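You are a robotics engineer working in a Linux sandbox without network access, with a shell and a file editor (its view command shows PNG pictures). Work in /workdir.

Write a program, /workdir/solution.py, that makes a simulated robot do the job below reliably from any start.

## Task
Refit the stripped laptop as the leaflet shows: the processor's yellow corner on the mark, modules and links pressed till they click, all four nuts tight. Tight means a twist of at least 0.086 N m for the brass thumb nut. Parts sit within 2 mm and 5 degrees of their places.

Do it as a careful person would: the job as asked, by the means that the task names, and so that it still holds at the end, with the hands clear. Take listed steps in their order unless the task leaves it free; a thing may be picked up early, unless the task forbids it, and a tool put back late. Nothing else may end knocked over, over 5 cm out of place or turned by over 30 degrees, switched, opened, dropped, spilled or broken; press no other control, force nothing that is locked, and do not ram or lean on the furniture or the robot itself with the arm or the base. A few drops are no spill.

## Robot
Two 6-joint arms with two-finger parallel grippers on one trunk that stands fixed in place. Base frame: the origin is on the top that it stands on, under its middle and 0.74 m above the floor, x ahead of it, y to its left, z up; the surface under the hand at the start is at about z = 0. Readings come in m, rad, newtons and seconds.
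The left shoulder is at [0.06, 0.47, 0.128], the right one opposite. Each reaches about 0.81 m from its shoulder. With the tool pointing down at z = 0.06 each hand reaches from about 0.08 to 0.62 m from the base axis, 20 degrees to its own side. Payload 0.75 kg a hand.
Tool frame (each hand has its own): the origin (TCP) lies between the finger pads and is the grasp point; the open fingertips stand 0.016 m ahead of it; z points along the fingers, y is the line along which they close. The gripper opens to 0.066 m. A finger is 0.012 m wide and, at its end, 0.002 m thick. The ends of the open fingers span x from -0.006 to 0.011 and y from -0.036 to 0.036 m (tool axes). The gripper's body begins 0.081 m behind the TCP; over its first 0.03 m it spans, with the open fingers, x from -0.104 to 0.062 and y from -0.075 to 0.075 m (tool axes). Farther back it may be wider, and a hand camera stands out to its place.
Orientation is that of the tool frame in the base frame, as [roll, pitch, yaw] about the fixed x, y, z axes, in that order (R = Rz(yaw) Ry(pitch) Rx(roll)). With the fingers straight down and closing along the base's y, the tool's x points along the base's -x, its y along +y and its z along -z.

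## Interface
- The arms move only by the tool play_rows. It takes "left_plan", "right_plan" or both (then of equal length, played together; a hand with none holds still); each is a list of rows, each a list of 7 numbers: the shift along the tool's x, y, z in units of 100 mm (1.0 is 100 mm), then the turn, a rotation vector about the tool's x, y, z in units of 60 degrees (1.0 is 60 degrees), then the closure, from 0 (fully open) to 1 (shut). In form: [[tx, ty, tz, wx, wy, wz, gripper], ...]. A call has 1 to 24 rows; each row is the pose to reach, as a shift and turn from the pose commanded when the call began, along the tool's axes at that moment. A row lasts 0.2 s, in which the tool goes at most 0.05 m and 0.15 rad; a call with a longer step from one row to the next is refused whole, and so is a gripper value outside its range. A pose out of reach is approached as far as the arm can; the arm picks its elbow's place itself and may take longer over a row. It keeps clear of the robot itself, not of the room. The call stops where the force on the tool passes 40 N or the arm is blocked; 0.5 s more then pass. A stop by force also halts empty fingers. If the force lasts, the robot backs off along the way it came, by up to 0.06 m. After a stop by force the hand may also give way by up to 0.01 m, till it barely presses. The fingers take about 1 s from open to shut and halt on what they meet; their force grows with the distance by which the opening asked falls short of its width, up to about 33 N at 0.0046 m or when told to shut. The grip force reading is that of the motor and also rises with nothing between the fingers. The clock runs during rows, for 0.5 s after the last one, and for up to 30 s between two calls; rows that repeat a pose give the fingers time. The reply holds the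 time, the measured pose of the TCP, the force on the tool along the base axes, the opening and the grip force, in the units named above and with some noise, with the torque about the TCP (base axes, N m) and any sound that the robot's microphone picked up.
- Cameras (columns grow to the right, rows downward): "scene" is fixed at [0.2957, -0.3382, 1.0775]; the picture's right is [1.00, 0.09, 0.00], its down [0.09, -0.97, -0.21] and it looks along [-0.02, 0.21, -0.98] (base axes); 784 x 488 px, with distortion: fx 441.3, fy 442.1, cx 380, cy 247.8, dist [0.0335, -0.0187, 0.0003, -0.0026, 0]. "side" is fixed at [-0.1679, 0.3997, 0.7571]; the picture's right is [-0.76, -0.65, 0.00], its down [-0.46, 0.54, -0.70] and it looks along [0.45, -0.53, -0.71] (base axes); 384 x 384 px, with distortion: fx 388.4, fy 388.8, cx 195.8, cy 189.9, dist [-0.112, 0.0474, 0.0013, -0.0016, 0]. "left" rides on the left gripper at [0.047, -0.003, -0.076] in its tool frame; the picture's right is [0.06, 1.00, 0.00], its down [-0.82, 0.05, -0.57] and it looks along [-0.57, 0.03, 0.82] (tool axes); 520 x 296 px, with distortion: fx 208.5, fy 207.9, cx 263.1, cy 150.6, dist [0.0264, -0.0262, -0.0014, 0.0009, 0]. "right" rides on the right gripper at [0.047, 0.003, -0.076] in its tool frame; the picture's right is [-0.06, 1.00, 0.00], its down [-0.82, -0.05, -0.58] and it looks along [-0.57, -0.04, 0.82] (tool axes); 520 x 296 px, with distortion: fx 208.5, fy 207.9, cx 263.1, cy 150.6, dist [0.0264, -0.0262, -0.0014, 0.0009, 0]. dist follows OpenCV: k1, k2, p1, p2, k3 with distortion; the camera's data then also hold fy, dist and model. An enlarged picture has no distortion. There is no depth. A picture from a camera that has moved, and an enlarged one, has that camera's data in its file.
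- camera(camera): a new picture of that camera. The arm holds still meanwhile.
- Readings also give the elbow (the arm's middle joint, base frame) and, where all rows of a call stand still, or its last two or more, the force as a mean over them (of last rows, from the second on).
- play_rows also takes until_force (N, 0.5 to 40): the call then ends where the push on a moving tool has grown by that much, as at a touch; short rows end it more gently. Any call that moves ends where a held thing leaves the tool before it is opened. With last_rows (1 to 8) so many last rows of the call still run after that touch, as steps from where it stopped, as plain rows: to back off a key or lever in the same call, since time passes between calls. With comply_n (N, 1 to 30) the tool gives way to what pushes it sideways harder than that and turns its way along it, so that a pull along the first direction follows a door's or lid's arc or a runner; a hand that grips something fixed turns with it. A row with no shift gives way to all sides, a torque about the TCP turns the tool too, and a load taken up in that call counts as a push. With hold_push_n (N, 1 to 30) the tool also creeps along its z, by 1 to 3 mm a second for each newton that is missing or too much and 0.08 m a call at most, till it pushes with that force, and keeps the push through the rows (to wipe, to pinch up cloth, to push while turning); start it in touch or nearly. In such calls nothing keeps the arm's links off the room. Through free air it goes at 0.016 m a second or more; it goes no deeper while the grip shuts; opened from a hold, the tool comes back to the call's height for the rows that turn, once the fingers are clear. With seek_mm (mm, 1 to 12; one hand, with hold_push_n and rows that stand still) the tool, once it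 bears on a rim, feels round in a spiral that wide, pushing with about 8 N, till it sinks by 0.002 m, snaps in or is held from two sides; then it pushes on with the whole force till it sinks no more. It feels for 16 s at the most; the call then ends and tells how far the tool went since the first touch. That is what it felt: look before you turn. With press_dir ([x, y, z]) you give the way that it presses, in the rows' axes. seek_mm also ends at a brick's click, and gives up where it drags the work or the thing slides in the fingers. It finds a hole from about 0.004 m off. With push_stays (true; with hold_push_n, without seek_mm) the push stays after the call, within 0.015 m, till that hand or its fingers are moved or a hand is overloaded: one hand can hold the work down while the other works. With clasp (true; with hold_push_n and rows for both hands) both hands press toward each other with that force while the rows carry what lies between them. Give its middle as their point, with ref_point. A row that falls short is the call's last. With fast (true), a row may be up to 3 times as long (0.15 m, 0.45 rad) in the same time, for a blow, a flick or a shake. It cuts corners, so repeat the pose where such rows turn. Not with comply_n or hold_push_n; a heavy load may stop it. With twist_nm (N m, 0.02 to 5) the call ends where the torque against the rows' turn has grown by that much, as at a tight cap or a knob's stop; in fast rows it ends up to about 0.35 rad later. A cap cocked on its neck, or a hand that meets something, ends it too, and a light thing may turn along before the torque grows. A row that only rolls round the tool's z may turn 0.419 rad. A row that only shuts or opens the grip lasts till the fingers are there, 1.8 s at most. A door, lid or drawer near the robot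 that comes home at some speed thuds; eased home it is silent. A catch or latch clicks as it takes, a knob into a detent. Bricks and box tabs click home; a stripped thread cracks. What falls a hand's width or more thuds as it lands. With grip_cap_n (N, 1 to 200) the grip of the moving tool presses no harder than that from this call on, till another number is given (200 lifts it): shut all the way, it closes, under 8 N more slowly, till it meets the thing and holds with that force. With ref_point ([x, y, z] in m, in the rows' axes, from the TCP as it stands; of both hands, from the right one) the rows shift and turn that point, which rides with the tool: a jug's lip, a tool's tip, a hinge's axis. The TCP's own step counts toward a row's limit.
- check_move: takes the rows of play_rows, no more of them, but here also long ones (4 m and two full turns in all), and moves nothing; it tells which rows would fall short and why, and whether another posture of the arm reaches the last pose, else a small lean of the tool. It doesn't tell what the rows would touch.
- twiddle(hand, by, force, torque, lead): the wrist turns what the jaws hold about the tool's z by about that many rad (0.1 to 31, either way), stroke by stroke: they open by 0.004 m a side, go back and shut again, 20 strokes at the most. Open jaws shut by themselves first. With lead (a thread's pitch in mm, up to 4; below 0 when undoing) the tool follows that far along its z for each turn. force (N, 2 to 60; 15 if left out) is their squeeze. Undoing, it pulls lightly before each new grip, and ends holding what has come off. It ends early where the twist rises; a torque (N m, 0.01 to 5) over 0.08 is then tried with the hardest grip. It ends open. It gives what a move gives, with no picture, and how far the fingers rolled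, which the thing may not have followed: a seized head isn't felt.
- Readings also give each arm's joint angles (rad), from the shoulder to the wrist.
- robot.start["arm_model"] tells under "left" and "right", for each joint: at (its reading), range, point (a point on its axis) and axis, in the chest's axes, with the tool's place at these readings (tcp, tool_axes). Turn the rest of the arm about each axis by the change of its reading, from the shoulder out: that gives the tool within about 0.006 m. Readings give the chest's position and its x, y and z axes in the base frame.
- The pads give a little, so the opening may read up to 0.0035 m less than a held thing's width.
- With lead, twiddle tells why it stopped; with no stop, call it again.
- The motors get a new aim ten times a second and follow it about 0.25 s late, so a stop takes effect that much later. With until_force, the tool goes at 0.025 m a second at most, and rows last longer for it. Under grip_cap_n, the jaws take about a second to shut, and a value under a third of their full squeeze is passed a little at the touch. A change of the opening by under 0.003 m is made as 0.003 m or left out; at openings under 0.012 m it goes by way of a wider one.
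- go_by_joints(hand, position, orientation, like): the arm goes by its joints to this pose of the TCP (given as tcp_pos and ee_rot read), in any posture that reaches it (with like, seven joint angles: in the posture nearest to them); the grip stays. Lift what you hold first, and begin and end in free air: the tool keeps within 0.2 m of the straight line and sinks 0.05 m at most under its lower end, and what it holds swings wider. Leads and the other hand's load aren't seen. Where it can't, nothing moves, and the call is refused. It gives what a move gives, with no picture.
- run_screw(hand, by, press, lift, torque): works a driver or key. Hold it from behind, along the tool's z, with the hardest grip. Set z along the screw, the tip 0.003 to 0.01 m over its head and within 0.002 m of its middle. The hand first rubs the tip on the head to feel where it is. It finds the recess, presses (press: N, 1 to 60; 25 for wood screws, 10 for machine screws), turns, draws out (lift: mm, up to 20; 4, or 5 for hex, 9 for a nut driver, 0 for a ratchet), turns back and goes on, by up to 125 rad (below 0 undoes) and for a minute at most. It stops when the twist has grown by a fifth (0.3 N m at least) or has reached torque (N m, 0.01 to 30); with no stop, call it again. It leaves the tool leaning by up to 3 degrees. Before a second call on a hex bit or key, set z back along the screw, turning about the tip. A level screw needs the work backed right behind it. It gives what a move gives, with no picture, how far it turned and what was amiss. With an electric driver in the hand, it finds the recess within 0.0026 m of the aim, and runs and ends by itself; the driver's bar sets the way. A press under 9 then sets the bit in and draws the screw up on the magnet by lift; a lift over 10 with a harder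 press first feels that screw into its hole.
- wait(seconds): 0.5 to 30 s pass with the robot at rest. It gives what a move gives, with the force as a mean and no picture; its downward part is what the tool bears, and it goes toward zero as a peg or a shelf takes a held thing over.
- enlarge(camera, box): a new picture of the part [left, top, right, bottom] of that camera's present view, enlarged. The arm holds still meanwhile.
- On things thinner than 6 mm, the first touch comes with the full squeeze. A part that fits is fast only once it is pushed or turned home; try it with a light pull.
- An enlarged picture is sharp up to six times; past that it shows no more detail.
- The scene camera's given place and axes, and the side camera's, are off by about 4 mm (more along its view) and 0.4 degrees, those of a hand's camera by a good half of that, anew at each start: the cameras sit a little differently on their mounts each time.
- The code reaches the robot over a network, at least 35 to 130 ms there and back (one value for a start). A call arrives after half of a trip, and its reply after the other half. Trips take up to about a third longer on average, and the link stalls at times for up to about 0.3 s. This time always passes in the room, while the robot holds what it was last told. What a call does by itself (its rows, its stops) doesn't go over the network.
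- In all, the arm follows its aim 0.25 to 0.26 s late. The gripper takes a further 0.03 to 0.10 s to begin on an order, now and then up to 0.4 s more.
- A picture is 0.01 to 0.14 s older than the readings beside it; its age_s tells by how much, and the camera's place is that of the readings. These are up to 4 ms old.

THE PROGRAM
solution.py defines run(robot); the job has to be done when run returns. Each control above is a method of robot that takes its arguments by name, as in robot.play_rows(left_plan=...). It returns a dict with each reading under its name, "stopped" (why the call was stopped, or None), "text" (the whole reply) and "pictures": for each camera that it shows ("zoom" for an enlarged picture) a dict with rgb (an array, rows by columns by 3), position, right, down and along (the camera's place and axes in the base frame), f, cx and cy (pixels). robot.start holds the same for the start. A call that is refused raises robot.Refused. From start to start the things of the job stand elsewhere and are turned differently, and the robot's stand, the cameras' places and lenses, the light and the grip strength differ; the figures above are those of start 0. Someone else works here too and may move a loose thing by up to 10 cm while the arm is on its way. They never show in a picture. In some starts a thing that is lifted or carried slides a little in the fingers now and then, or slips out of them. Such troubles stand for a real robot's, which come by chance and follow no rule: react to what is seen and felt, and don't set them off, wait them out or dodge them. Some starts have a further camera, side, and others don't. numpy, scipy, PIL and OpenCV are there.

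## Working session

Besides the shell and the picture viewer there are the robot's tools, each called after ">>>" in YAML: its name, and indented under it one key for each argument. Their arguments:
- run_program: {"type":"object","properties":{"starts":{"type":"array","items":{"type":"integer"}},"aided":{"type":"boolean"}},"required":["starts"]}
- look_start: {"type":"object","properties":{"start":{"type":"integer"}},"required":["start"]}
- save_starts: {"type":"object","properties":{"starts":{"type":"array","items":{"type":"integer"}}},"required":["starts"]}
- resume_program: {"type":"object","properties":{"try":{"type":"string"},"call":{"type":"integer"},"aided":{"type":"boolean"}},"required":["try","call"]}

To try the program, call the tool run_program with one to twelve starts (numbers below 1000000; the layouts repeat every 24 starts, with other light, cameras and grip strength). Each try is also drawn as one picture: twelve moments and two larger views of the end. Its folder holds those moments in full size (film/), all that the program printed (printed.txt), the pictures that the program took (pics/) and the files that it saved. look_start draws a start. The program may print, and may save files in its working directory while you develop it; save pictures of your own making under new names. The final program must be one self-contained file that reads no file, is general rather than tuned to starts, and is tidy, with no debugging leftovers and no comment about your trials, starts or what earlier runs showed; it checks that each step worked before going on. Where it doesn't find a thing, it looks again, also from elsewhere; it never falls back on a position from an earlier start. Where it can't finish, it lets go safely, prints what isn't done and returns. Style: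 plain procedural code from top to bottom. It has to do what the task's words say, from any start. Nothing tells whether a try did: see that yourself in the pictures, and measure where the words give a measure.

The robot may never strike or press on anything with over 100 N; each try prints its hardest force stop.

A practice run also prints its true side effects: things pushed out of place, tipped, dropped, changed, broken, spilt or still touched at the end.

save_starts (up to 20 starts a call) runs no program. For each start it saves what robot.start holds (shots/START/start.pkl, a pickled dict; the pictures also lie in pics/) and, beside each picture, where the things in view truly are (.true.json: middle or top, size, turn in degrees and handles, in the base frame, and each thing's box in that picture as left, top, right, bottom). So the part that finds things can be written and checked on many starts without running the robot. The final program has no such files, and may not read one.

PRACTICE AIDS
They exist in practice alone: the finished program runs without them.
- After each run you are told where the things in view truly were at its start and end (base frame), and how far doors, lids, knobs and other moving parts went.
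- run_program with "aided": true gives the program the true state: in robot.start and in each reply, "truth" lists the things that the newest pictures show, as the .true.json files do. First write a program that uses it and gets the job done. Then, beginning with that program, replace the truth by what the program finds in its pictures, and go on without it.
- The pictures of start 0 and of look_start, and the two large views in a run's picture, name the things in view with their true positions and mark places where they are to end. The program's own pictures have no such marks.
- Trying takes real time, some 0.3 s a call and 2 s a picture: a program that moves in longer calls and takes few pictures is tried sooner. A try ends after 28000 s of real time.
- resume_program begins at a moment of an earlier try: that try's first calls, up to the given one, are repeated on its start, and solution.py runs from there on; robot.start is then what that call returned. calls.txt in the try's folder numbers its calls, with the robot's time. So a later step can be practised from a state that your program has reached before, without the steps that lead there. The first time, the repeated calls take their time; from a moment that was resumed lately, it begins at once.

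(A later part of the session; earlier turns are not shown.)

```bash
cd /workdir && cat src/c_arm.py src/d_seeing.py
```

```text
# ------------------------------------------------------------------ the arms

HANDS = ("left", "right")
UPPER_ARM, FOREARM, HAND, WIDEST = (0.0595, 0, 0.3), 0.3, 0.1998, 0.066
DOWN, TIP = pose(turn=np.diag([-1.0, 1.0, -1.0])), pose([0, 0, 0.016])
STIFFNESS = np.array([43, 265, 227, 10, 37, 10.0])
# What may be amiss in an arm's readings: its six joints' zeros, its camera's mount, its stand and its fingers' seat.
ARM_DOUBT = np.r_[0.012, 0.02, 0.02, [0.05] * 3, [3 * MM] * 3, [0.005] * 3, [6 * MM] * 2, 2 * MM, 0.002, 0.002, 0.008,
                  1.2 * MM, 0.6 * MM, 0.5 * MM]
ARM_DRIFT = np.r_[[0.0003] * 3, [0.0006] * 3, [0] * 6, 0.25 * MM, 0.25 * MM, 0.1 * MM, 0, 0, 0.0005, 0, 0, 0]
NUDGE = np.r_[[0] * 12, 7 * MM, 7 * MM, 0, 0, 0, 0.02, 0, 0, 0]
VIEW_DOUBT = np.r_[0.12 * MM, 0.12 * MM, 0.35 * MM, 0.003, 0.003, 0.001]


def about(axis, angle):
    return pose(turn=np.eye(3)[axis] * angle)


def raised(place, height):
    return pose([0, 0, height]) @ place


def tool_at(arm, q):
    elbow = pose(arm["shoulder"]) @ about(2, q[0]) @ about(1, q[1]) @ pose(UPPER_ARM) @ about(1, q[2])
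    return elbow @ pose([0, 0, FOREARM], [0, 0, q[3]]) @ about(1, q[4]) @ pose([0, 0, HAND], [0, 0, q[5]])


def joints_at(arm, tool):
    """The joint angles, elbow up, for a pose of the tool; the arm is stretched toward a pose out of reach."""
    wrist = tool[:3, 3] - HAND * tool[:3, 2] - arm["shoulder"]
    upper, kink = norm(UPPER_ARM), np.arctan2(UPPER_ARM[0], UPPER_ARM[2])
    bend = np.arccos(np.clip((wrist @ wrist - upper ** 2 - FOREARM ** 2) / (2 * upper * FOREARM), -1, 1))
    waist = np.arctan2(wrist[1], wrist[0])
    lift = np.arctan2(norm(wrist[:2]), wrist[2]) - np.arctan2(FOREARM * np.sin(bend), upper + FOREARM * np.cos(bend))
    rest = (about(2, waist) @ about(1, lift + bend))[:3, :3].T @ tool[:3, :3]
    return np.array([waist, lift - kink, bend + kink, np.arctan2(rest[1, 2], rest[0, 2]),
                     np.arccos(np.clip(rest[2, 2], -1, 1)), np.arctan2(rest[2, 1], -rest[2, 0])])


def true_tool(arm, q=None, errors=None):
    """Where the tool truly is at these readings of the joints."""
    errors = arm["errors"] if errors is None else errors
    return pose(errors[12:15], errors[15:18]) @ tool_at(arm, (arm["q"] if q is None else q) + errors[:6]) @ pose(errors[18:])


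def mount(arm, errors):
    return pose(errors[6:9], errors[9:12]) @ arm["eye"]


def readings_for(arm, tool):
    """The readings of the joints at which the tool truly has this pose."""
    errors = arm["errors"]
    return joints_at(arm, inverse(pose(errors[12:15], errors[15:18])) @ tool @ pose(-errors[18:])) - errors[:6]


def read_tool(reply, hand):
    return pose(reply[hand + "_tcp_pos"], Rotation.from_euler("xyz", reply[hand + "_ee_rot"]).as_matrix())


def new_arm(start, hand):
    arm = {"hand": hand, "side": 1 if hand == "left" else -1, "closure": 0.0, "held": None, "busy": True,
           "lead": np.zeros(6), "adrift": False,
           "shoulder": np.add(start["chest position"], start["arm_model"][hand]["point"][1]),
           "eye": inverse(read_tool(start, hand)) @ as_view(start["pictures"][hand])["pose"],
           "lens": as_view(start["pictures"][hand]), "errors": np.r_[[0] * 18, 1.4 * MM, 0, 0], "doubt": np.diag(ARM_DOUBT ** 2)}
    take_readings(arm, start)
    return arm


def take_readings(arm, reply):
    hand = arm["hand"]
    arm["q"] = joints_at(arm, read_tool(reply, hand))
    arm["opening"] = reply[hand + "_opening"]
    arm["force"] = np.array(reply.get(hand + "_mean force", reply[hand + "_force"]))
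    arm["twist"] = reply[hand + "_moment"][2]


def friction_leads(arm, q):
    """By how much each joint's command leads the joint while it turns backward, and forward."""
    tool = tool_at(arm, q)
    wrist, tip = [norm(carry(tool, [0, 0, -back])[:2] - arm["shoulder"][:2]) for back in (HAND, 0)]
    sag = np.array([0, 2 - 47 * wrist, -8.5, 0, 1 - 69 * (tip - wrist), 0])
    friction = np.array([2.6, 29 * wrist, 7, 3, 4, 3])
    return 0.001 * (sag - friction), 0.001 * (sag + friction)


def leads_toward(arm, start, goal, lead):
    """The leads for going from start to goal: by their friction for the joints that turn, else as they are."""
    backward, forward = friction_leads(arm, goal)
    return np.where(np.abs(goal - start) > 0.004, np.where(goal > start, forward, backward), lead)


def levers(arm):
    """How the fingertips shift and turn, in the base's axes, with each joint."""
    tool = true_tool(arm)
    steps = [gap(tool @ TIP, true_tool(arm, arm["q"] + step) @ TIP) for step in 1e-4 * np.eye(6)]
    return np.kron(np.eye(2), tool[:3, :3]) @ np.transpose(steps) / 1e-4


def row_between(start, goal, closure):
    return [*(gap(start, goal) / np.repeat([0.1, np.pi / 3], 3)).tolist(), closure]


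def play(cell, arm, aims, **options):
    """Play rows through the given commands (joint angles). Returns why they were stopped, or None."""
    way = [arm["q"] + arm["lead"]]
    for aim in aims:
        step = gap(tool_at(arm, way[-1]), tool_at(arm, aim))
        rows = max(norm(step[:3]) / 0.048, norm(step[3:]) / 0.146)
        way += list(np.linspace(way[-1], aim, int(1.4 * rows) + 2 if rows > 1 else 2)[1:])
    for first in range(1, len(way), 24):
        chunk, commanded = way[first:first + 24], tool_at(arm, way[first - 1])
        rows = [row_between(commanded, tool_at(arm, aim), arm["closure"]) for aim in chunk]
        reply = cell["robot"].play_rows(**{arm["hand"] + "_plan": rows}, **options)
        take_readings(arm, reply)
        cell["heard"] += [reply["heard"]] if "heard" in reply else []
        short = [key for key in reply if "out of reach" in key]
        arm["lead"] = chunk[-1] - arm["q"]
        if "left the tool" in str(reply["stopped"]):
            arm["held"] = None
        if reply["stopped"] or short:
            arm.update(lead=np.mean(friction_leads(arm, arm["q"]), axis=0), adrift=True)
            return reply["stopped"] or short[0]
    return None


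def way_between(arm, start, goal):
    """Joint angles along a way on which the tool swings round the shoulder at an even radius and height."""
    ends = [tool_at(arm, q) for q in (start, goal)]
    first, last = [(end[0, 3] - arm["shoulder"][0]) + 1j * (end[1, 3] - arm["shoulder"][1]) for end in ends]
    count = int(max(norm(ends[1][:3, 3] - ends[0][:3, 3]) / 0.006, np.abs(goal - start).max() / 0.025)) + 1
    way = []
    for share in np.arange(1, count) / count:
        tool = tool_at(arm, start + share * (goal - start))
        spot = (abs(first) + share * (abs(last) - abs(first))) * np.exp(1j * (np.angle(first) + share * np.angle(last / first)))
        tool[:3, 3] = [*(arm["shoulder"][:2] + [spot.real, spot.imag]), (1 - share) * ends[0][2, 3] + share * ends[1][2, 3]]
        way.append(joints_at(arm, tool))
    return way + [goal]


def move(cell, arm, *tools, pace=0.045):
    """Move the tool through true poses, at most pace a row, with each joint's command ahead of it by its friction."""
    way = [arm["q"]]
    for tool in tools:
        way += way_between(arm, way[-1], readings_for(arm, tool))
    lead, anchor, aims, pending = arm["lead"], arm["q"], [], None
    last = tool_at(arm, anchor + lead)
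    for q in way[1:]:
        lead, anchor = leads_toward(arm, anchor, q, lead), np.where(np.abs(q - anchor) > 0.004, q, anchor)
        step = gap(last, tool_at(arm, q + lead))
        if pending is not None and (norm(step[:3]) > pace or norm(step[3:]) > 0.14):
            aims.append(pending)
            last = tool_at(arm, pending)
        pending = q + lead
    return play(cell, arm, aims + [pending])


def miss(arm, target):
    """How far the fingertips are from where target has them."""
    return (true_tool(arm) @ TIP - target @ TIP)[:3, 3]


def steer(cell, arm, target, aside):
    """Come straight down to target in even steps, learning from each how far the commands must lead.

    Comes again from above till the fingertips end within aside of their line. Returns whether they do."""
    for attempt, slack in enumerate(aside * np.array([1, 1, 1.3, 2])):
        off = miss(arm, target)
        on_line = readings_for(arm, raised(target, off[2]))
        if norm(off[:2]) > 2.5 * MM or off[2] < 7 * MM or np.abs(on_line - arm["q"]).max() > 0.012:
            move(cell, arm, raised(target, max(off[2], 11 * MM)), pace=0.01)
        top, forces = max(miss(arm, target)[2], 0), []
        if not attempt:
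            arm["bias"] = leads_toward(arm, readings_for(arm, raised(target, top)), readings_for(arm, target), arm["lead"])
        arm["unloaded"], heights = 2.0, np.linspace(top, 0, int(top / 0.003) + 2)[1:]
        for step, height in enumerate([*heights, 0, 0, 0]):
            if step >= len(heights) and miss(arm, target)[2] < 2 * MM:
                break
            if play(cell, arm, [readings_for(arm, raised(target, height)) + arm["bias"]]) or arm["force"][2] > 9:
                return False
            arm["bias"] = arm["bias"] + max(0.45, 1 / (step + 1.5)) * (arm["lead"] - arm["bias"])
            forces.append(arm["force"][2])
        arm["unloaded"] = max(np.median(forces), 1.5)
        if norm(miss(arm, target)[:2]) < slack:
            return True
    return False


def lower(cell, arm, target, beyond):
    """Go on down from where steer has led, till something bears the hand or it is by beyond under target."""
    height = (true_tool(arm, arm["q"] + arm["lead"] - arm["bias"]) @ TIP - target @ TIP)[2, 3]
    for _ in range(14):
        way_left = miss(arm, target)[2] + beyond
        height -= min(way_left, 2.5 * MM)
        if (way_left < 0.8 * MM or arm["force"][2] > arm["unloaded"] + 3.5
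                or play(cell, arm, [readings_for(arm, raised(target, height)) + arm["bias"]])):
            break


def push(cell, arm, force):
    """Push straight down by so many newtons more, on something that the hand already touches."""
    return play(cell, arm, [arm["q"] + arm["lead"] - share * force * levers(arm)[2] / STIFFNESS for share in (0.5, 1)])


def relax(cell, arm):
    """Take all push off the hand, where it is."""
    return play(cell, arm, [arm["q"] + np.mean(friction_leads(arm, arm["q"]), axis=0)] * 2)


def set_opening(cell, arm, opening):
    arm["closure"] = float(np.clip((WIDEST - opening) / WIDEST, 0, 1))
    return play(cell, arm, [arm["q"] + arm["lead"]] * 3)


# ------------------------------------------------------------------ looking

SURE, FAIR, LIKELY = 0.6, 0.52, 0.35


def enlarged(cell, camera, lens, points=None):
    """A new picture without distortion: the camera's whole view, or the part of it that holds these points."""
    size = np.array(lens["rgb"].shape[1::-1])
    spots = np.array([[0, 0], size]) if points is None else np.clip(project(lens, points), 0, size)
    half = size / 2 * np.clip((np.ptp(spots, axis=0) / size).max(), 1 / 6, 1)
    middle = np.clip((spots.min(axis=0) + spots.max(axis=0)) / 2, half, size - half)
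    frame = np.r_[middle - half, middle + half].round().astype(int).tolist()
    return as_view(cell["robot"].enlarge(camera=camera, box=frame)["pictures"]["zoom"])


def camera_at(arm, q, errors):
    return true_tool(arm, q, errors) @ mount(arm, errors)


def look(cell, arm, points=None):
    """A picture of the hand's camera, with its true pose and with what the fingers hide."""
    view = enlarged(cell, arm["hand"], dict(arm["lens"], pose=camera_at(arm, arm["q"], arm["errors"])), points)
    view["q"] = joints_at(arm, view["pose"] @ inverse(arm["eye"]))
    view["pose"] = camera_at(arm, view["q"], arm["errors"])
    view["blind"] = [carry(inverse(mount(arm, arm["errors"])), (bulk + [0, arm["opening"] / 2, 0]) * [1, side, 1])
                     for bulk in FINGER_BULK for side in (-1, 1)]
    return view


def corners(model, place, margin=0.0):
    low, high = model["low"] - margin, model["high"] + margin
    return carry(place, [(x, y, z) for x in (low[0], high[0]) for y in (low[1], high[1]) for z in (low[2], high[2])])


def cropped(view, points):
    size = np.array(view["rgb"].shape[1::-1])
    spots = project(view, points)
    first = np.clip(spots.min(axis=0), 0, size - 24).astype(int)
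    last = np.clip(spots.max(axis=0), first + 24, size).astype(int)
    return dict(view, rgb=view["rgb"][first[1]:last[1], first[0]:last[0]], centre=view["centre"] - first)


def learn(arm, view, model, place=None, covers=()):
    """Fit a model whose place is known (the tool's, if none is given), and lay what differs to the arm's errors.

    A fit well off the expected place counts only where it is clearly better: then the laptop has been nudged."""
    def seen(errors):
        return inverse(camera_at(arm, view["q"], errors)) @ (true_tool(arm, view["q"], errors) if place is None else place)

    def attempt(guess, search, nudge):
        unsure = arm["doubt"] + np.diag(ARM_DRIFT ** 2 + (nudge * NUDGE) ** 2)
        doubt = slope @ unsure @ slope.T + lever @ np.diag(VIEW_DOUBT ** 2) @ lever.T
        found, share, knowledge = fit([view], model, guess, doubt, search, covers, prior)
        return found, share - 0.07 * bool(nudge), 0.2 * knowledge, unsure, doubt

    expected = seen(arm["errors"])
    slope = np.transpose([gap(expected, seen(arm["errors"] + step)) for step in 1e-5 * np.eye(len(ARM_DOUBT))]) / 1e-5
    view["pose"] = camera_at(arm, view["q"], arm["errors"])
    prior = view["pose"] @ expected
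    tip = inverse(prior) @ true_tool(arm, view["q"]) @ TIP
    lever = np.transpose([gap(np.eye(4), tip @ pose(step[:3], step[3:]) @ inverse(tip)) for step in 1e-5 * np.eye(6)]) / 1e-5
    spread = np.sqrt(np.trace((slope @ arm["doubt"] @ slope.T)[:2, :2]))
    best = attempt(prior, np.clip(4 * spread, 0.002, 0.016), 0)
    for shift in sorted(((u, v, 0) for u in range(-2, 3) for v in range(-2, 3)), key=norm)[:21]:
        if best[1] < 0.5:
            best = max(best, attempt(prior @ pose(0.014 * np.array(shift)), 0.012, 3), key=by_score)
    sideways = [(2.7 * MM, 0, 0), (-2.7 * MM, 0, 0), (0, 2.7 * MM, 0), (0, -2.7 * MM, 0)]
    best = max([best] + [attempt(best[0] @ pose(shift), 0.002, 1) for shift in sideways], key=by_score)
    found, share, knowledge, unsure, doubt = best
    if share < 0.4:
        return False
    gain = unsure @ slope.T
    arm["errors"] = arm["errors"] + gain @ np.linalg.solve(doubt, gap(prior, found))
    unsure = unsure - gain @ knowledge @ np.linalg.solve(np.eye(6) + doubt @ knowledge, gain.T)
    arm["doubt"] = (unsure + unsure.T) / 2
    view["pose"] = camera_at(arm, view["q"], arm["errors"])
    return True


def discord(view, model, place, covers):
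    """How unlike the model's colours are those that the view shows on its upper faces."""
    faces = paint(view, model, place)
    faces[hidden_pixels(view, covers)] = -1
    kernel = np.ones((3, 3), np.uint8)
    faces[cv2.erode(faces, kernel) != cv2.dilate(faces, kernel)] = -1
    offs, weights = [], []
    for face, area in zip(*np.unique(faces[(faces >= 0) & (faces % 2 == 0)], return_counts=True)):
        off = tints(np.median(view["rgb"][faces == face], axis=0)) - tints(model["colours"][face])
        offs.append(off * [0.6, 0.6, 0.2] if model["shiny"][face] else off)
        weights.append(area ** 0.25)
    if not offs:
        return 1.0
    offs = np.array(offs)
    offs[:, 2] -= np.clip(np.average(offs[:, 2], weights=weights), -0.2, 0.2)
    return float(np.average(np.minimum(np.linalg.norm(offs, axis=1), 1), weights=weights))


def match(views, model, guess, doubt, search, covers=(), prior=None):
    """The fitted pose, and a score that is near 1 where edges and colours suit."""
    views = [cropped(view, corners(model, guess, 1.5 * search + 5 * MM)) for view in views]
    model = model["as seen"](views[-1], guess) if "as seen" in model else model
    place, share, _ = fit(views, model, guess, doubt, search, covers, prior)
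    return place, share - 0.7 * discord(views[-1], model, place, covers)


def by_score(found):
    return found[1]


def levelled(place):
    return pose(place[:3, 3], [0, 0, heading(place)])


def recognise(views, kind, guess, search, covers=()):
    """The likeliest pose near guess of a thing that may lie aslant, or turned so that it looks much the same."""
    def attempt(place, reach, tilt):
        found, score = match(views, kind["model"], place, [reach, reach, 0.006, tilt, tilt, 0.15], reach, covers)
        return found, score - 0.4 * tilt

    def turned(place, tilt):
        return [attempt(place @ pose(kind["pivot"], [0, 0, turn]) @ pose(-kind["pivot"]), 0.003, tilt) for turn in kind["alike"]]

    flat = attempt(levelled(guess), search, 0.005)
    best = max([flat] + turned(flat[0], 0.005), key=by_score)
    if kind["toppled"]:
        return max([best, attempt(best[0], 0.003, 0.005)], key=by_score)
    middle = (kind["model"]["low"] + kind["model"]["high"]) / 2
    tilts = [(0, 0)] + [(0.22, 0), (-0.22, 0), (0, 0.22), (0, -0.22)] * int(best[1] < SURE)
    aslant = max([attempt(guess, search, 0.15)]
                 + [attempt(best[0] @ pose(middle, [a, b, 0]) @ pose(-middle), search, 0.15) for a, b in tilts], key=by_score)
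    return best if best[1] > aslant[1] else max([aslant] + turned(aslant[0], 0.15), key=by_score)


def sightings(view, kind, around, reach, count):
    """Where within reach of a point the view seems to show things of this kind, with a score for each."""
    model, places = kind["model"], []
    turns = np.arange(0, 1 if kind["round"] else 360, 10) * DEG
    span = norm(model["high"] - model["low"])
    for rough, _ in likely_places(view, model, pose(around), reach, turns[::2], 2 * count + 4, 14 + 90 * span):
        nearby = cropped(view, corners(model, rough, 0.7 * span))
        places += likely_places(nearby, model, pose(rough[:3, 3]), 0.15 * span, turns, 1, 45)
    return [recognise([view], kind, place, 0.005) for place, _ in sorted(places, key=by_score)[::-1][:count]]


def overview(cell):
    """The scene camera's picture of the work place, put together from enlarged pieces."""
    lens, times = cell["scene"], 3
    size = np.array(lens["rgb"].shape[1::-1])
    whole = dict(lens, f=lens["f"] * times, centre=(lens["centre"] + 0.5) * times - 0.5,
                 rgb=np.zeros((*size[::-1] * times, 3), np.float32))
    area = np.stack(np.meshgrid(np.linspace(-0.53, 0.53, 40), np.linspace(-0.3, 0.33, 30), [0.0]), axis=-1)
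    spots = np.clip(project(lens, carry(cell["laptop"], area.reshape(-1, 3))), 0, size - 1)
    step = size / times - 12
    first = spots.min(axis=0)
    for piece in np.unique((spots - first) // step, axis=0):
        corner = np.clip(first + piece * step - 6, 0, size - size / times)
        frame = np.r_[corner, corner + size / times].astype(int).tolist()
        view = as_view(cell["robot"].enlarge(camera="scene", box=frame)["pictures"]["zoom"])
        scale = whole["f"] / view["f"]
        cv2.warpAffine(view["rgb"], np.c_[scale * np.eye(2), whole["centre"] - scale * view["centre"]],
                       tuple(size * times), whole["rgb"], cv2.INTER_LINEAR, cv2.BORDER_TRANSPARENT)
    return whole
```

```bash
cd /workdir && cat src/e_planning.py src/f_finding.py
```

```text
# ------------------------------------------------------------------ choosing how to hold things and where to go

LEANS = np.radians([0, 10, -10, 20, -20, 28, -28, 35, -35])
SAFE_HEIGHT, PARKS = 0.052, (0.02, -0.17)


def relief(cell, without=None):
    """The height in mm of all that is known to lie about, on a millimetre grid round the laptop."""
    standing = [(cell["mat"], cell["laptop"]), (cell["bench"], cell["laptop"])] + cell["rests"]
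    standing += [(thing["kind"]["model"], thing["pose"]) for thing in cell["loose"] if thing is not without]
    tops = []
    for model, place in standing:
        points = carry(inverse(cell["laptop"]) @ place, model["walls"][:, 0]) / MM
        tops += [points[first:last] for first, last in model["runs"]]
    heights = np.zeros((1500, 1500), np.uint8)
    for top in sorted(tops, key=lambda top: top[:, 2].max()):
        fill(heights, top[None, :, :2] + 750, round(top[:, 2].max()))
    return cv2.dilate(heights, np.ones((3, 3), np.uint8))


def clearance(cell, heights, points):
    """How far the points are above what lies under them."""
    points = carry(inverse(cell["laptop"]), points)
    column, row = np.clip(points[:, :2] / MM + 750.5, 0, 1499).astype(int).T
    return points[:, 2] - heights[row, column] * MM


def both_fingers(tool, opening):
    right = FINGERTIP + [0, opening / 2, 0]
    return carry(tool, np.r_[right, right * [1, -1, 1]])


def room_behind(cell, points):
    """How far the points are from the leaflet, which leans back behind the mat, and from the walls round the table."""
    u, v, z = carry(inverse(cell["laptop"]), points).T
    leaflet = np.maximum(0.87 * (0.218 + 0.57 * z - v), np.maximum(np.abs(u) - 0.255, z - 0.28))
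    return min(leaflet.min(), 0.41 - v.max(), 0.62 - u.max())


def strain(cell, arm, tool):
    """How awkward a pose is for the arm: 0 at ease, and infinite where it cannot or must not go."""
    q, body = readings_for(arm, tool), carry(tool, GRIPPER_BODY)
    margins = np.array([(q[2] - 0.62) / 0.45, (3.0 - q[2]) / 0.2, (1.17 - q[1]) / 0.08,
                        (76 * DEG + arm["side"] * q[0]) / (7 * DEG), (2.3 - abs(q[3])) / 0.8,
                        (q[4] - 0.35) / 0.4, (2.15 - q[4]) / 0.12, (2.9 - abs(q[5])) / 0.5,
                        (norm(tool[:2, 3] - arm["shoulder"][:2]) - 0.115) / 0.09,
                        (np.linalg.norm(body[:, :2], axis=1).min() - 0.04) / 0.04,
                        (room_behind(cell, body) - 0.008) / 0.02])
    return np.inf if margins.min() < 0 else float((np.maximum(1 - margins, 0) ** 2).sum())


def hold_for(pinch, flip, lean):
    """The tool's pose in the part's frame. A leaning finger has its lowest corner near the point of the grip."""
    u, v, tip, _, along_u, _ = pinch
    slant = np.clip(lean / (20 * DEG), -1, 1)
    tip += (5.1 - 4.1 * abs(slant)) * abs(np.sin(lean))
    facing = pose(np.array([u, v, tip]) * MM, [0, 0, flip + along_u * np.pi / 2])
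    return facing @ DOWN @ about(1, lean) @ pose(np.array([4.1 * slant - 2.4, 0, -16]) * MM)


def roomiest(cell, heights, tool, width, spares):
    """The widest of the openings that lets the fingertips in as low as any, and how far they are from touching."""
    openings = [min(width + spare * MM, WIDEST) for spare in spares]
    rooms = [min(clearance(cell, heights, both_fingers(tool, (each + width) / 2)).min(),
                 clearance(cell, heights, both_fingers(tool, each)).min(), 0.002) for each in openings]
    best = int(np.argmax(np.array(rooms) > max(rooms) - 0.3 * MM))
    return openings[best], rooms[best]


def cost_at(cell, arm, heights, place, hold, width):
    """What speaks against having the part at place in this hold, with the opening that suits there."""
    tool = place @ hold
    cost = strain(cell, arm, tool) + strain(cell, arm, raised(tool, 0.03))
    if cost == np.inf or clearance(cell, heights, carry(tool, GRIPPER_BODY[:-1])).min() < 0.008:
        return np.inf, WIDEST, 0.0
    opening, room = roomiest(cell, heights, tool, width, (16, 11, 7))
    return cost + 40 * max(0.0, width + 0.011 - opening), opening, room


def ways_to_take(cell, thing, place, heights):
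    """Every hold in which a hand can take the thing from this place, the easiest first."""
    kind, ways = thing["kind"], []
    flips = np.arange(0, 360, 15 if kind["round"] else 180) * DEG
    for arm in cell["arms"]:
        for rank, pinch in enumerate(kind["grips"]):
            for lean in LEANS:
                for flip in flips:
                    hold, width = hold_for(pinch, flip, lean), pinch[5] * MM
                    cost, opening, room = cost_at(cell, arm, heights, place, hold, width)
                    if cost < np.inf:
                        lift = np.clip(1.2 * MM - room, 0, (pinch[3] - pinch[2]) * MM)
                        cost += 0.3 * rank + 2 * lean ** 2 - 0.3 * lean + 150 * lift + 1000 * max(0.0, -room - lift)
                        ways.append({"arm": arm, "hold": raised(hold, lift), "width": width, "opening": opening,
                                     "lean": lean, "cost": cost + 0.15 * np.abs(readings_for(arm, place @ hold) - arm["q"]).max()})
    return sorted(ways, key=lambda way: way["cost"])


def best_goal(cell, way, goals, heights):
    """Of the (pose, cost) goals, the one that is best reached in this hold: its whole cost and its pose."""
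    best = np.inf, None
    for goal, extra in goals:
        if extra < best[0]:
            cost, _, room = cost_at(cell, way["arm"], heights, goal, way["hold"], way["width"])
            cost += extra + 1500 * max(0.0, -room - 1.5 * MM)
            best = (cost, goal) if cost < best[0] else best
    return best


def best_way(cell, thing, place, goals, heights, upright=False, checked=False):
    """The easiest way to bring the thing from place to one of the goals in one hold, or None."""
    best = {"cost": np.inf}
    ways = [way for way in ways_to_take(cell, thing, place, heights) if not upright or way["lean"] == 0]
    for way in ways[:40]:
        if way["cost"] < best["cost"]:
            cost, goal = best_goal(cell, way, goals, heights)
            if way["cost"] + cost < best["cost"] and (not checked or can_reach(cell, way["arm"], place @ way["hold"])):
                best = dict(way, cost=way["cost"] + cost, goal=goal)
    return best if best["cost"] < np.inf else None


def can_reach(cell, arm, tool):
    """Ask the robot whether the arm gets to this pose without meeting its own body."""
    way = [tool_at(arm, arm["q"])]
    for stage in (raised(tool, 0.06), tool):
        q = way_between(arm, joints_at(arm, way[-1]), readings_for(arm, stage))
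        way += [tool_at(arm, q[k]) for k in np.linspace(0, len(q) - 1, 6).astype(int)[1:]]
    rows = [row_between(tool_at(arm, arm["q"] + arm["lead"]), each, arm["closure"]) for each in way[1:]]
    answer = cell["robot"].check_move(**{arm["hand"] + "_plan": rows})
    short = "".join(str(why) for key, why in answer.items() if "fall short" in key)
    return not ("robot's body" in short and str(len(rows)) in short.split("(")[0])


def spun(kind, place):
    """The poses that are as good as place: for a round thing, any turn of it."""
    return [place @ about(2, turn) for turn in np.arange(0, 360, 20 if kind["round"] else 360) * DEG]


def landings(cell, thing, heights):
    """Places in the battery's bay, or on the battery once that is in, where the thing can be set down for a new hold."""
    kind, places = thing["kind"], []
    for u in (0, -35, 35, -65, 65):
        for turn in np.arange(0, 1 if kind["round"] and not thing.get("upside down") else 360, 45) * DEG:
            place = cell["laptop"] @ pose([u * MM, -70 * MM, 0], [0, 0, turn])
            under = -clearance(cell, heights, carry(place, kind["model"]["points"] * [1.3, 1.15, 0]))
            if np.ptp(under) < 0.5 * MM:
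                places.append(raised(place, under.max()))
    return places


def head_of(cell, thing):
    """Where a nut's head points. One that is found on its side is taken to have tipped off the mat's nearest edge."""
    if not thing["kind"]["toppled"]:
        return -thing["pose"][:3, 2]
    on_mat = gap(cell["laptop"], thing["pose"])[:3] - (cell["mat"]["high"] + cell["mat"]["low"]) / 2
    outward = cell["laptop"][:3, :2] @ (on_mat / (cell["mat"]["high"] - cell["mat"]["low"]))[:2] ** 5
    return thing["pose"][:3, 0] * np.copysign(1, thing["pose"][:3, 0] @ thing.get("head", outward))


def plan_tipping(cell, thing, heights):
    """How to tip a nut by leaning the hand: from its head onto its side, or from its side onto its foot.

    Where there is no room for the latter, the nut is first carried off and laid with its head away from the robot."""
    place, best = thing["pose"], {"cost": np.inf}
    head, spots = place[:3, :3].T @ head_of(cell, thing), landings(cell, thing, heights)
    middle, tips = (7.5 * MM, [(60 * DEG, True), (0, False)]) if thing["kind"]["toppled"] else (4.5 * MM, [(70 * DEG, False)])
    for way in ways_to_take(cell, thing, place, heights):
        for angle, stands in tips:
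            tipped = pose([0, 0, 8.6 * MM], -np.sign(way["lean"]) * angle * way["hold"][:3, 1]) @ pose([0, 0, -middle])
            if way["cost"] > best["cost"] or abs(way["lean"]) < 0.45 * angle or (stands and tipped[2, :3] @ head < 0.5):
                continue
            goals = [(spot @ tipped, 0.0 if stands else 7 - 3 * (spot @ tipped)[0, :3] @ head) for spot in spots]
            cost, goal = best_goal(cell, way, goals, heights)
            if way["cost"] + cost < best["cost"] and can_reach(cell, way["arm"], place @ way["hold"]):
                lying = goal[:3, :3] @ head
                after = {"kind": cell["kinds"]["nut" if stands else "toppled nut"], "head": lying,
                         "pose": pose((goal @ inverse(tipped))[:3, 3], [0, 0, np.arctan2(lying[1], lying[0])])}
                best = dict(way, cost=way["cost"] + cost, goal=goal, final=False, after=after)
    return best if best["cost"] < np.inf else None


def plan(cell, thing, seat):
    """How to take the thing: straight to its seat where one hold serves for both, else to a landing on the way."""
    kind, heights = thing["kind"], relief(cell, thing)
    if kind["toppled"] or thing.get("upside down"):
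        return plan_tipping(cell, thing, heights)
    seats = [(each, 0.0) for each in spun(kind, seat)]
    direct = best_way(cell, thing, thing["pose"], seats, heights, kind["round"], True)
    if direct and direct["cost"] < 3.5:
        return dict(direct, final=True)
    stages = []
    for place in landings(cell, thing, heights):
        onward = best_way(cell, thing, place, seats, heights, kind["round"])
        if onward:
            stages += [(each, onward["cost"] + 2.5) for each in spun(kind, place)]
    relay = best_way(cell, thing, thing["pose"], sorted(stages, key=by_score), heights, False, True)
    if direct and (not relay or direct["cost"] < relay["cost"]):
        return dict(direct, final=True)
    return relay and dict(relay, final=False)


def outline_of(arm, tool):
    """Points of the gripper and of what it holds."""
    held = [corners(arm["held"]["kind"]["model"], tool @ inverse(arm["hold"]))] if arm["held"] else []
    return np.vstack([carry(tool, GRIPPER_BODY), both_fingers(tool, arm["opening"])] + held)


def travel(cell, arm, tool):
    """Go to a pose over everything on the table, low, and clear of the leaflet. The other arm makes room."""
    for other in cell["arms"]:
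        if other["adrift"] if other is arm else other["busy"]:
            park(cell, other)
    arm["busy"] = True
    here = true_tool(arm)
    if norm(gap(here, tool)[:3]) < 0.045 and norm((tool - here)[:2, 3]) < 0.022 and norm(gap(here, tool)[3:]) < 0.3:
        return move(cell, arm, tool, pace=0.015)
    routes = []
    for radius in (1.0, 0.44, 0.36):
        stops = [raised(end, max(0.0, SAFE_HEIGHT - outline_of(arm, end)[:, 2].min())) for end in (here, tool)]
        for k, end in enumerate(stops[:]):
            out = np.r_[end[:2, 3] - arm["shoulder"][:2], 0]
            stops.insert(k + 1, pose(-out * max(0.0, 1 - radius / norm(out))) @ end)
        joints = [readings_for(arm, stop) for stop in stops]
        passed = [outline_of(arm, true_tool(arm, q)) for a, b in zip(joints, joints[1:]) for q in way_between(arm, a, b)[::3]]
        extra = max(0.0, SAFE_HEIGHT - np.vstack(passed)[:, 2].min())
        routes.append(([raised(stop, extra) for stop in stops], min(room_behind(cell, np.vstack(passed)), 0.015)))
        if routes[-1][1] >= 0.015:
            break
    stops = max(routes, key=by_score)[0]
    return move(cell, arm, *stops) or move(cell, arm, tool, pace=0.015)


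def park(cell, arm, outward=PARKS[0]):
    """Put the arm aside, out of the scene camera's and the other arm's way, with its command set to its readings."""
    place = pose(arm["shoulder"] + [0.17, arm["side"] * outward, 0.12], [0, 0, np.arctan2(arm["side"] * outward, 0.17)])
    here = true_tool(arm)
    move(cell, arm, raised(here, max(0.0, 0.1 - here[2, 3])), place @ DOWN)
    arm["busy"] = outward < 0
    here = tool_at(arm, arm["q"])
    with suppress(cell["robot"].Refused):
        take_readings(arm, cell["robot"].go_by_joints(hand=arm["hand"], position=here[:3, 3].tolist(),
                                                     orientation=Rotation.from_matrix(here[:3, :3]).as_euler("xyz").tolist()))
        arm.update(lead=np.zeros(6), adrift=False)


# ------------------------------------------------------------------ finding the laptop and the parts

SCENE_DOUBT = [0.02, 0.02, 0.008, 0.003, 0.003, 0.05]


def find_laptop(cell):
    """Find the laptop with the scene camera. Returns the overview, or None."""
    view, rest = enlarged(cell, "scene", cell["scene"]), pose([0.3, 0, 0], [0, 0, -np.pi / 2])
    guesses = likely_places(view, cell["bench"], rest, (0.15, 0.3), np.arange(-20, 21, 4) * DEG, 4, 110)
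    found = [match([view], cell["bench"], guess, SCENE_DOUBT, 0.012) for guess, _ in guesses]
    cell["laptop"] = max(found, key=by_score, default=[rest])[0]
    whole = overview(cell)
    place, score = match([whole], cell["bench"], cell["laptop"], SCENE_DOUBT, 0.004)
    cell["laptop"] = pose([*place[:2, 3], 0], [0, 0, heading(place)])
    return whole if score > 0.25 else None


def survey_table(cell, view):
    """Set the scene camera's pose right by the laptop, and look for the missing parts in its overview."""
    place, score = max((match([view], cell["bench"], cell["laptop"], SCENE_DOUBT, reach) for reach in (0.004, 0.012)), key=by_score)
    if score > 0.25:
        cell["scene"]["pose"] = view["pose"] = cell["laptop"] @ inverse(place) @ view["pose"]
    survey(cell, view, carry(cell["laptop"], [0, 0.015, 0.009]), (0.32, 0.53), 4)


def calibrate(cell, arm):
    """Learn the arm's errors from its fingertips and from views of the laptop in unlike postures."""
    views = []
    for u, v, turn, lean in [(150, 0, 1.5, 0), (100, -60, 1.5, 0), (40, -60, -0.75, 0.4), (150, -60, -0.75, 0.4),
                             (150, 60, -1.5, 0.4), (150, 60, -2.3, -0.35)]:
        spot = carry(cell["laptop"], [-u * MM * arm["side"], v * MM, 0.1])
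        inward = np.arctan2(*(arm["shoulder"] - spot)[1::-1])
        tool = pose(spot, [0, 0, inward + turn * arm["side"]]) @ DOWN @ about(1, lean)
        if strain(cell, arm, tool) < np.inf and not travel(cell, arm, tool):
            if not views:
                tips = dict(look(cell, arm, both_fingers(true_tool(arm), arm["opening"] + 0.02)), blind=[])
                learn(arm, tips, fingertips(arm["opening"]))
            views.append(look(cell, arm))
            learn(arm, views[-1], cell["bench"], cell["laptop"])
    if len(views) < 3:
        return False
    arm["doubt"] = np.diag(ARM_DOUBT ** 2)
    learn(arm, tips, fingertips(arm["opening"]))
    return sum(learn(arm, view, cell["bench"], cell["laptop"]) for view in views) > 2


def overlap(one, other):
    """Whether two sightings are of the same thing: the middle of one lies on the other."""
    for a, b in ((one, other), (other, one)):
        model = a["kind"]["model"]
        spot = (inverse(a["pose"]) @ b["pose"])[:2, 3]
        if (spot > 0.9 * model["low"][:2]).all() and (spot < 0.9 * model["high"][:2]).all():
            return True
    return False


def missing(cell, *names):
    known = [thing["kind"]["name"] for thing in cell["loose"] + cell["fitted"]]
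    return any(known.count(name) < len(cell["kinds"][name]["seats"]) for name in names)


def resting(cell, heights, view, place):
    """A sighting's pose, slid along the line of sight till it rests on what is known to lie there."""
    toward = view["pose"][:3, 3] - place[:3, 3]
    line = place[:3, 3] + np.outer(np.linspace(0.04, 0, 41) - place[2, 3], toward / toward[2])
    return pose(line[np.argmin(clearance(cell, heights, line) > 0.5 * MM)], place[:3, :3])


def looks_like_brass(cell, thing):
    """Whether some known thing that is coloured much like a nut lies just where one seems to be."""
    patch = thing["patch"]
    own = paint(patch, thing["kind"]["model"], thing["pose"]) >= 0
    known = [(cell["bench"], cell["laptop"])] + [(other["kind"]["model"], other["pose"]) for other in cell["loose"]]
    return any((own & (model["colours"][paint(patch, model, at)] @ [1, 0, -1] > 60)).sum() > 0.3 * own.sum() for model, at in known)


def adopt(cell, least):
    """Count the best sightings, down to the least score, among the loose things, as far as such things are missing.

    A sure one may lie on a thing of another sort, or where a closer look found nothing before."""
    for thing, score in sorted(cell["sightings"], key=lambda each: (each[0]["kind"]["name"] == "nut", -each[1])):
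        name = thing["kind"]["name"]
        known = [other for other in cell["loose"] + cell["fitted"] + (cell["mirages"] if score < SURE else [])
                 if other["kind"]["name"].endswith(name.split()[-1])] + (cell["loose"] if score < SURE else [])
        if score > least and missing(cell, name) and not any(overlap(thing, other) for other in known):
            cell["loose"] += [] if name == "nut" and looks_like_brass(cell, thing) else [thing]


def survey(cell, view, around, reach, count):
    """Look at so many places within reach of a point for each missing thing, but not at the pictures on the leaflet."""
    heights = relief(dict(cell, loose=[]))
    for kind in cell["kinds"].values():
        if missing(cell, kind["name"]):
            for place, score in sightings(view, kind, around, reach, count * (3 if kind["name"] == "nut" else 1)):
                rest = resting(cell, heights, view, place)
                if abs(rest[2, 3] - place[2, 3]) > 5 * MM:
                    place, score = max([(place, score), recognise([view], kind, rest, 0.005)], key=by_score)
                if room_behind(cell, np.linspace(place[:3, 3], view["pose"][:3, 3], 100)) > -0.005:
                    cell["sightings"].append(({"kind": kind, "pose": place, "patch": cropped(view, corners(kind["model"], place))}, score))
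    adopt(cell, FAIR)


def survey_from_near(cell, spot):
    """Look for the missing things round a spot, with the hand's camera that best looks down on it."""
    point, ways = np.r_[spot[:2], 0.013], []
    for turn in np.arange(12) * np.pi / 6:
        for lean in (0, 0.3, -0.3, 0.6, -0.6):
            tool = pose(point, [0, 0, turn]) @ DOWN @ about(1, lean) @ pose([0.045, 0, -0.19])
            ways += [(tool, strain(cell, arm, tool) + 4 * (lean - 0.25) ** 2, arm) for arm in cell["arms"]]
    tool, cost, arm = min(ways, key=by_score)
    if cost < np.inf:
        travel(cell, arm, tool)
        set_opening(cell, arm, WIDEST)
        survey(cell, look(cell, arm, point + disc(0, 0, 0.11) @ np.eye(2, 3)), point, 0.12, 2)


def search(cell, *names):
    """Look for the missing things of these names: under the hand that worked last, with the scene camera, and all over."""
    last, cell["sightings"] = true_tool(max(cell["arms"], key=lambda arm: arm["busy"]))[:3, 3], []
    if missing(cell, *names):
        survey_from_near(cell, last)
    for outward in PARKS:
        if missing(cell, *names):
            for arm in cell["arms"]:
                park(cell, arm, outward)
            survey_table(cell, overview(cell))
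    spots = carry(cell["laptop"], [(0.15 * u, 0.15 * v, 0) for u in range(-3, 4) for v in (-1.5, -0.5, 0.5, 1.5)])
    for spot in sorted(spots, key=lambda spot: norm(spot - last)):
        if missing(cell, *names):
            survey_from_near(cell, spot)
    adopt(cell, LIKELY)
    if missing(cell, *names):
        cell["mirages"] = []


def loose_ones(cell, name, seat):
    """The loose things of this name: first those that lie in the laptop, where they are in the way, then the nearest."""
    def remoteness(thing):
        outside = (np.abs(gap(cell["laptop"], thing["pose"])[:2]) > cell["bench"]["high"][:2]).any()
        return outside, norm(gap(thing["pose"], seat)[:3])

    return sorted((thing for thing in cell["loose"] if thing["kind"]["name"] == name), key=remoteness)


def forget(cell, thing):
    cell["loose"] = [other for other in cell["loose"] if other is not thing]
```

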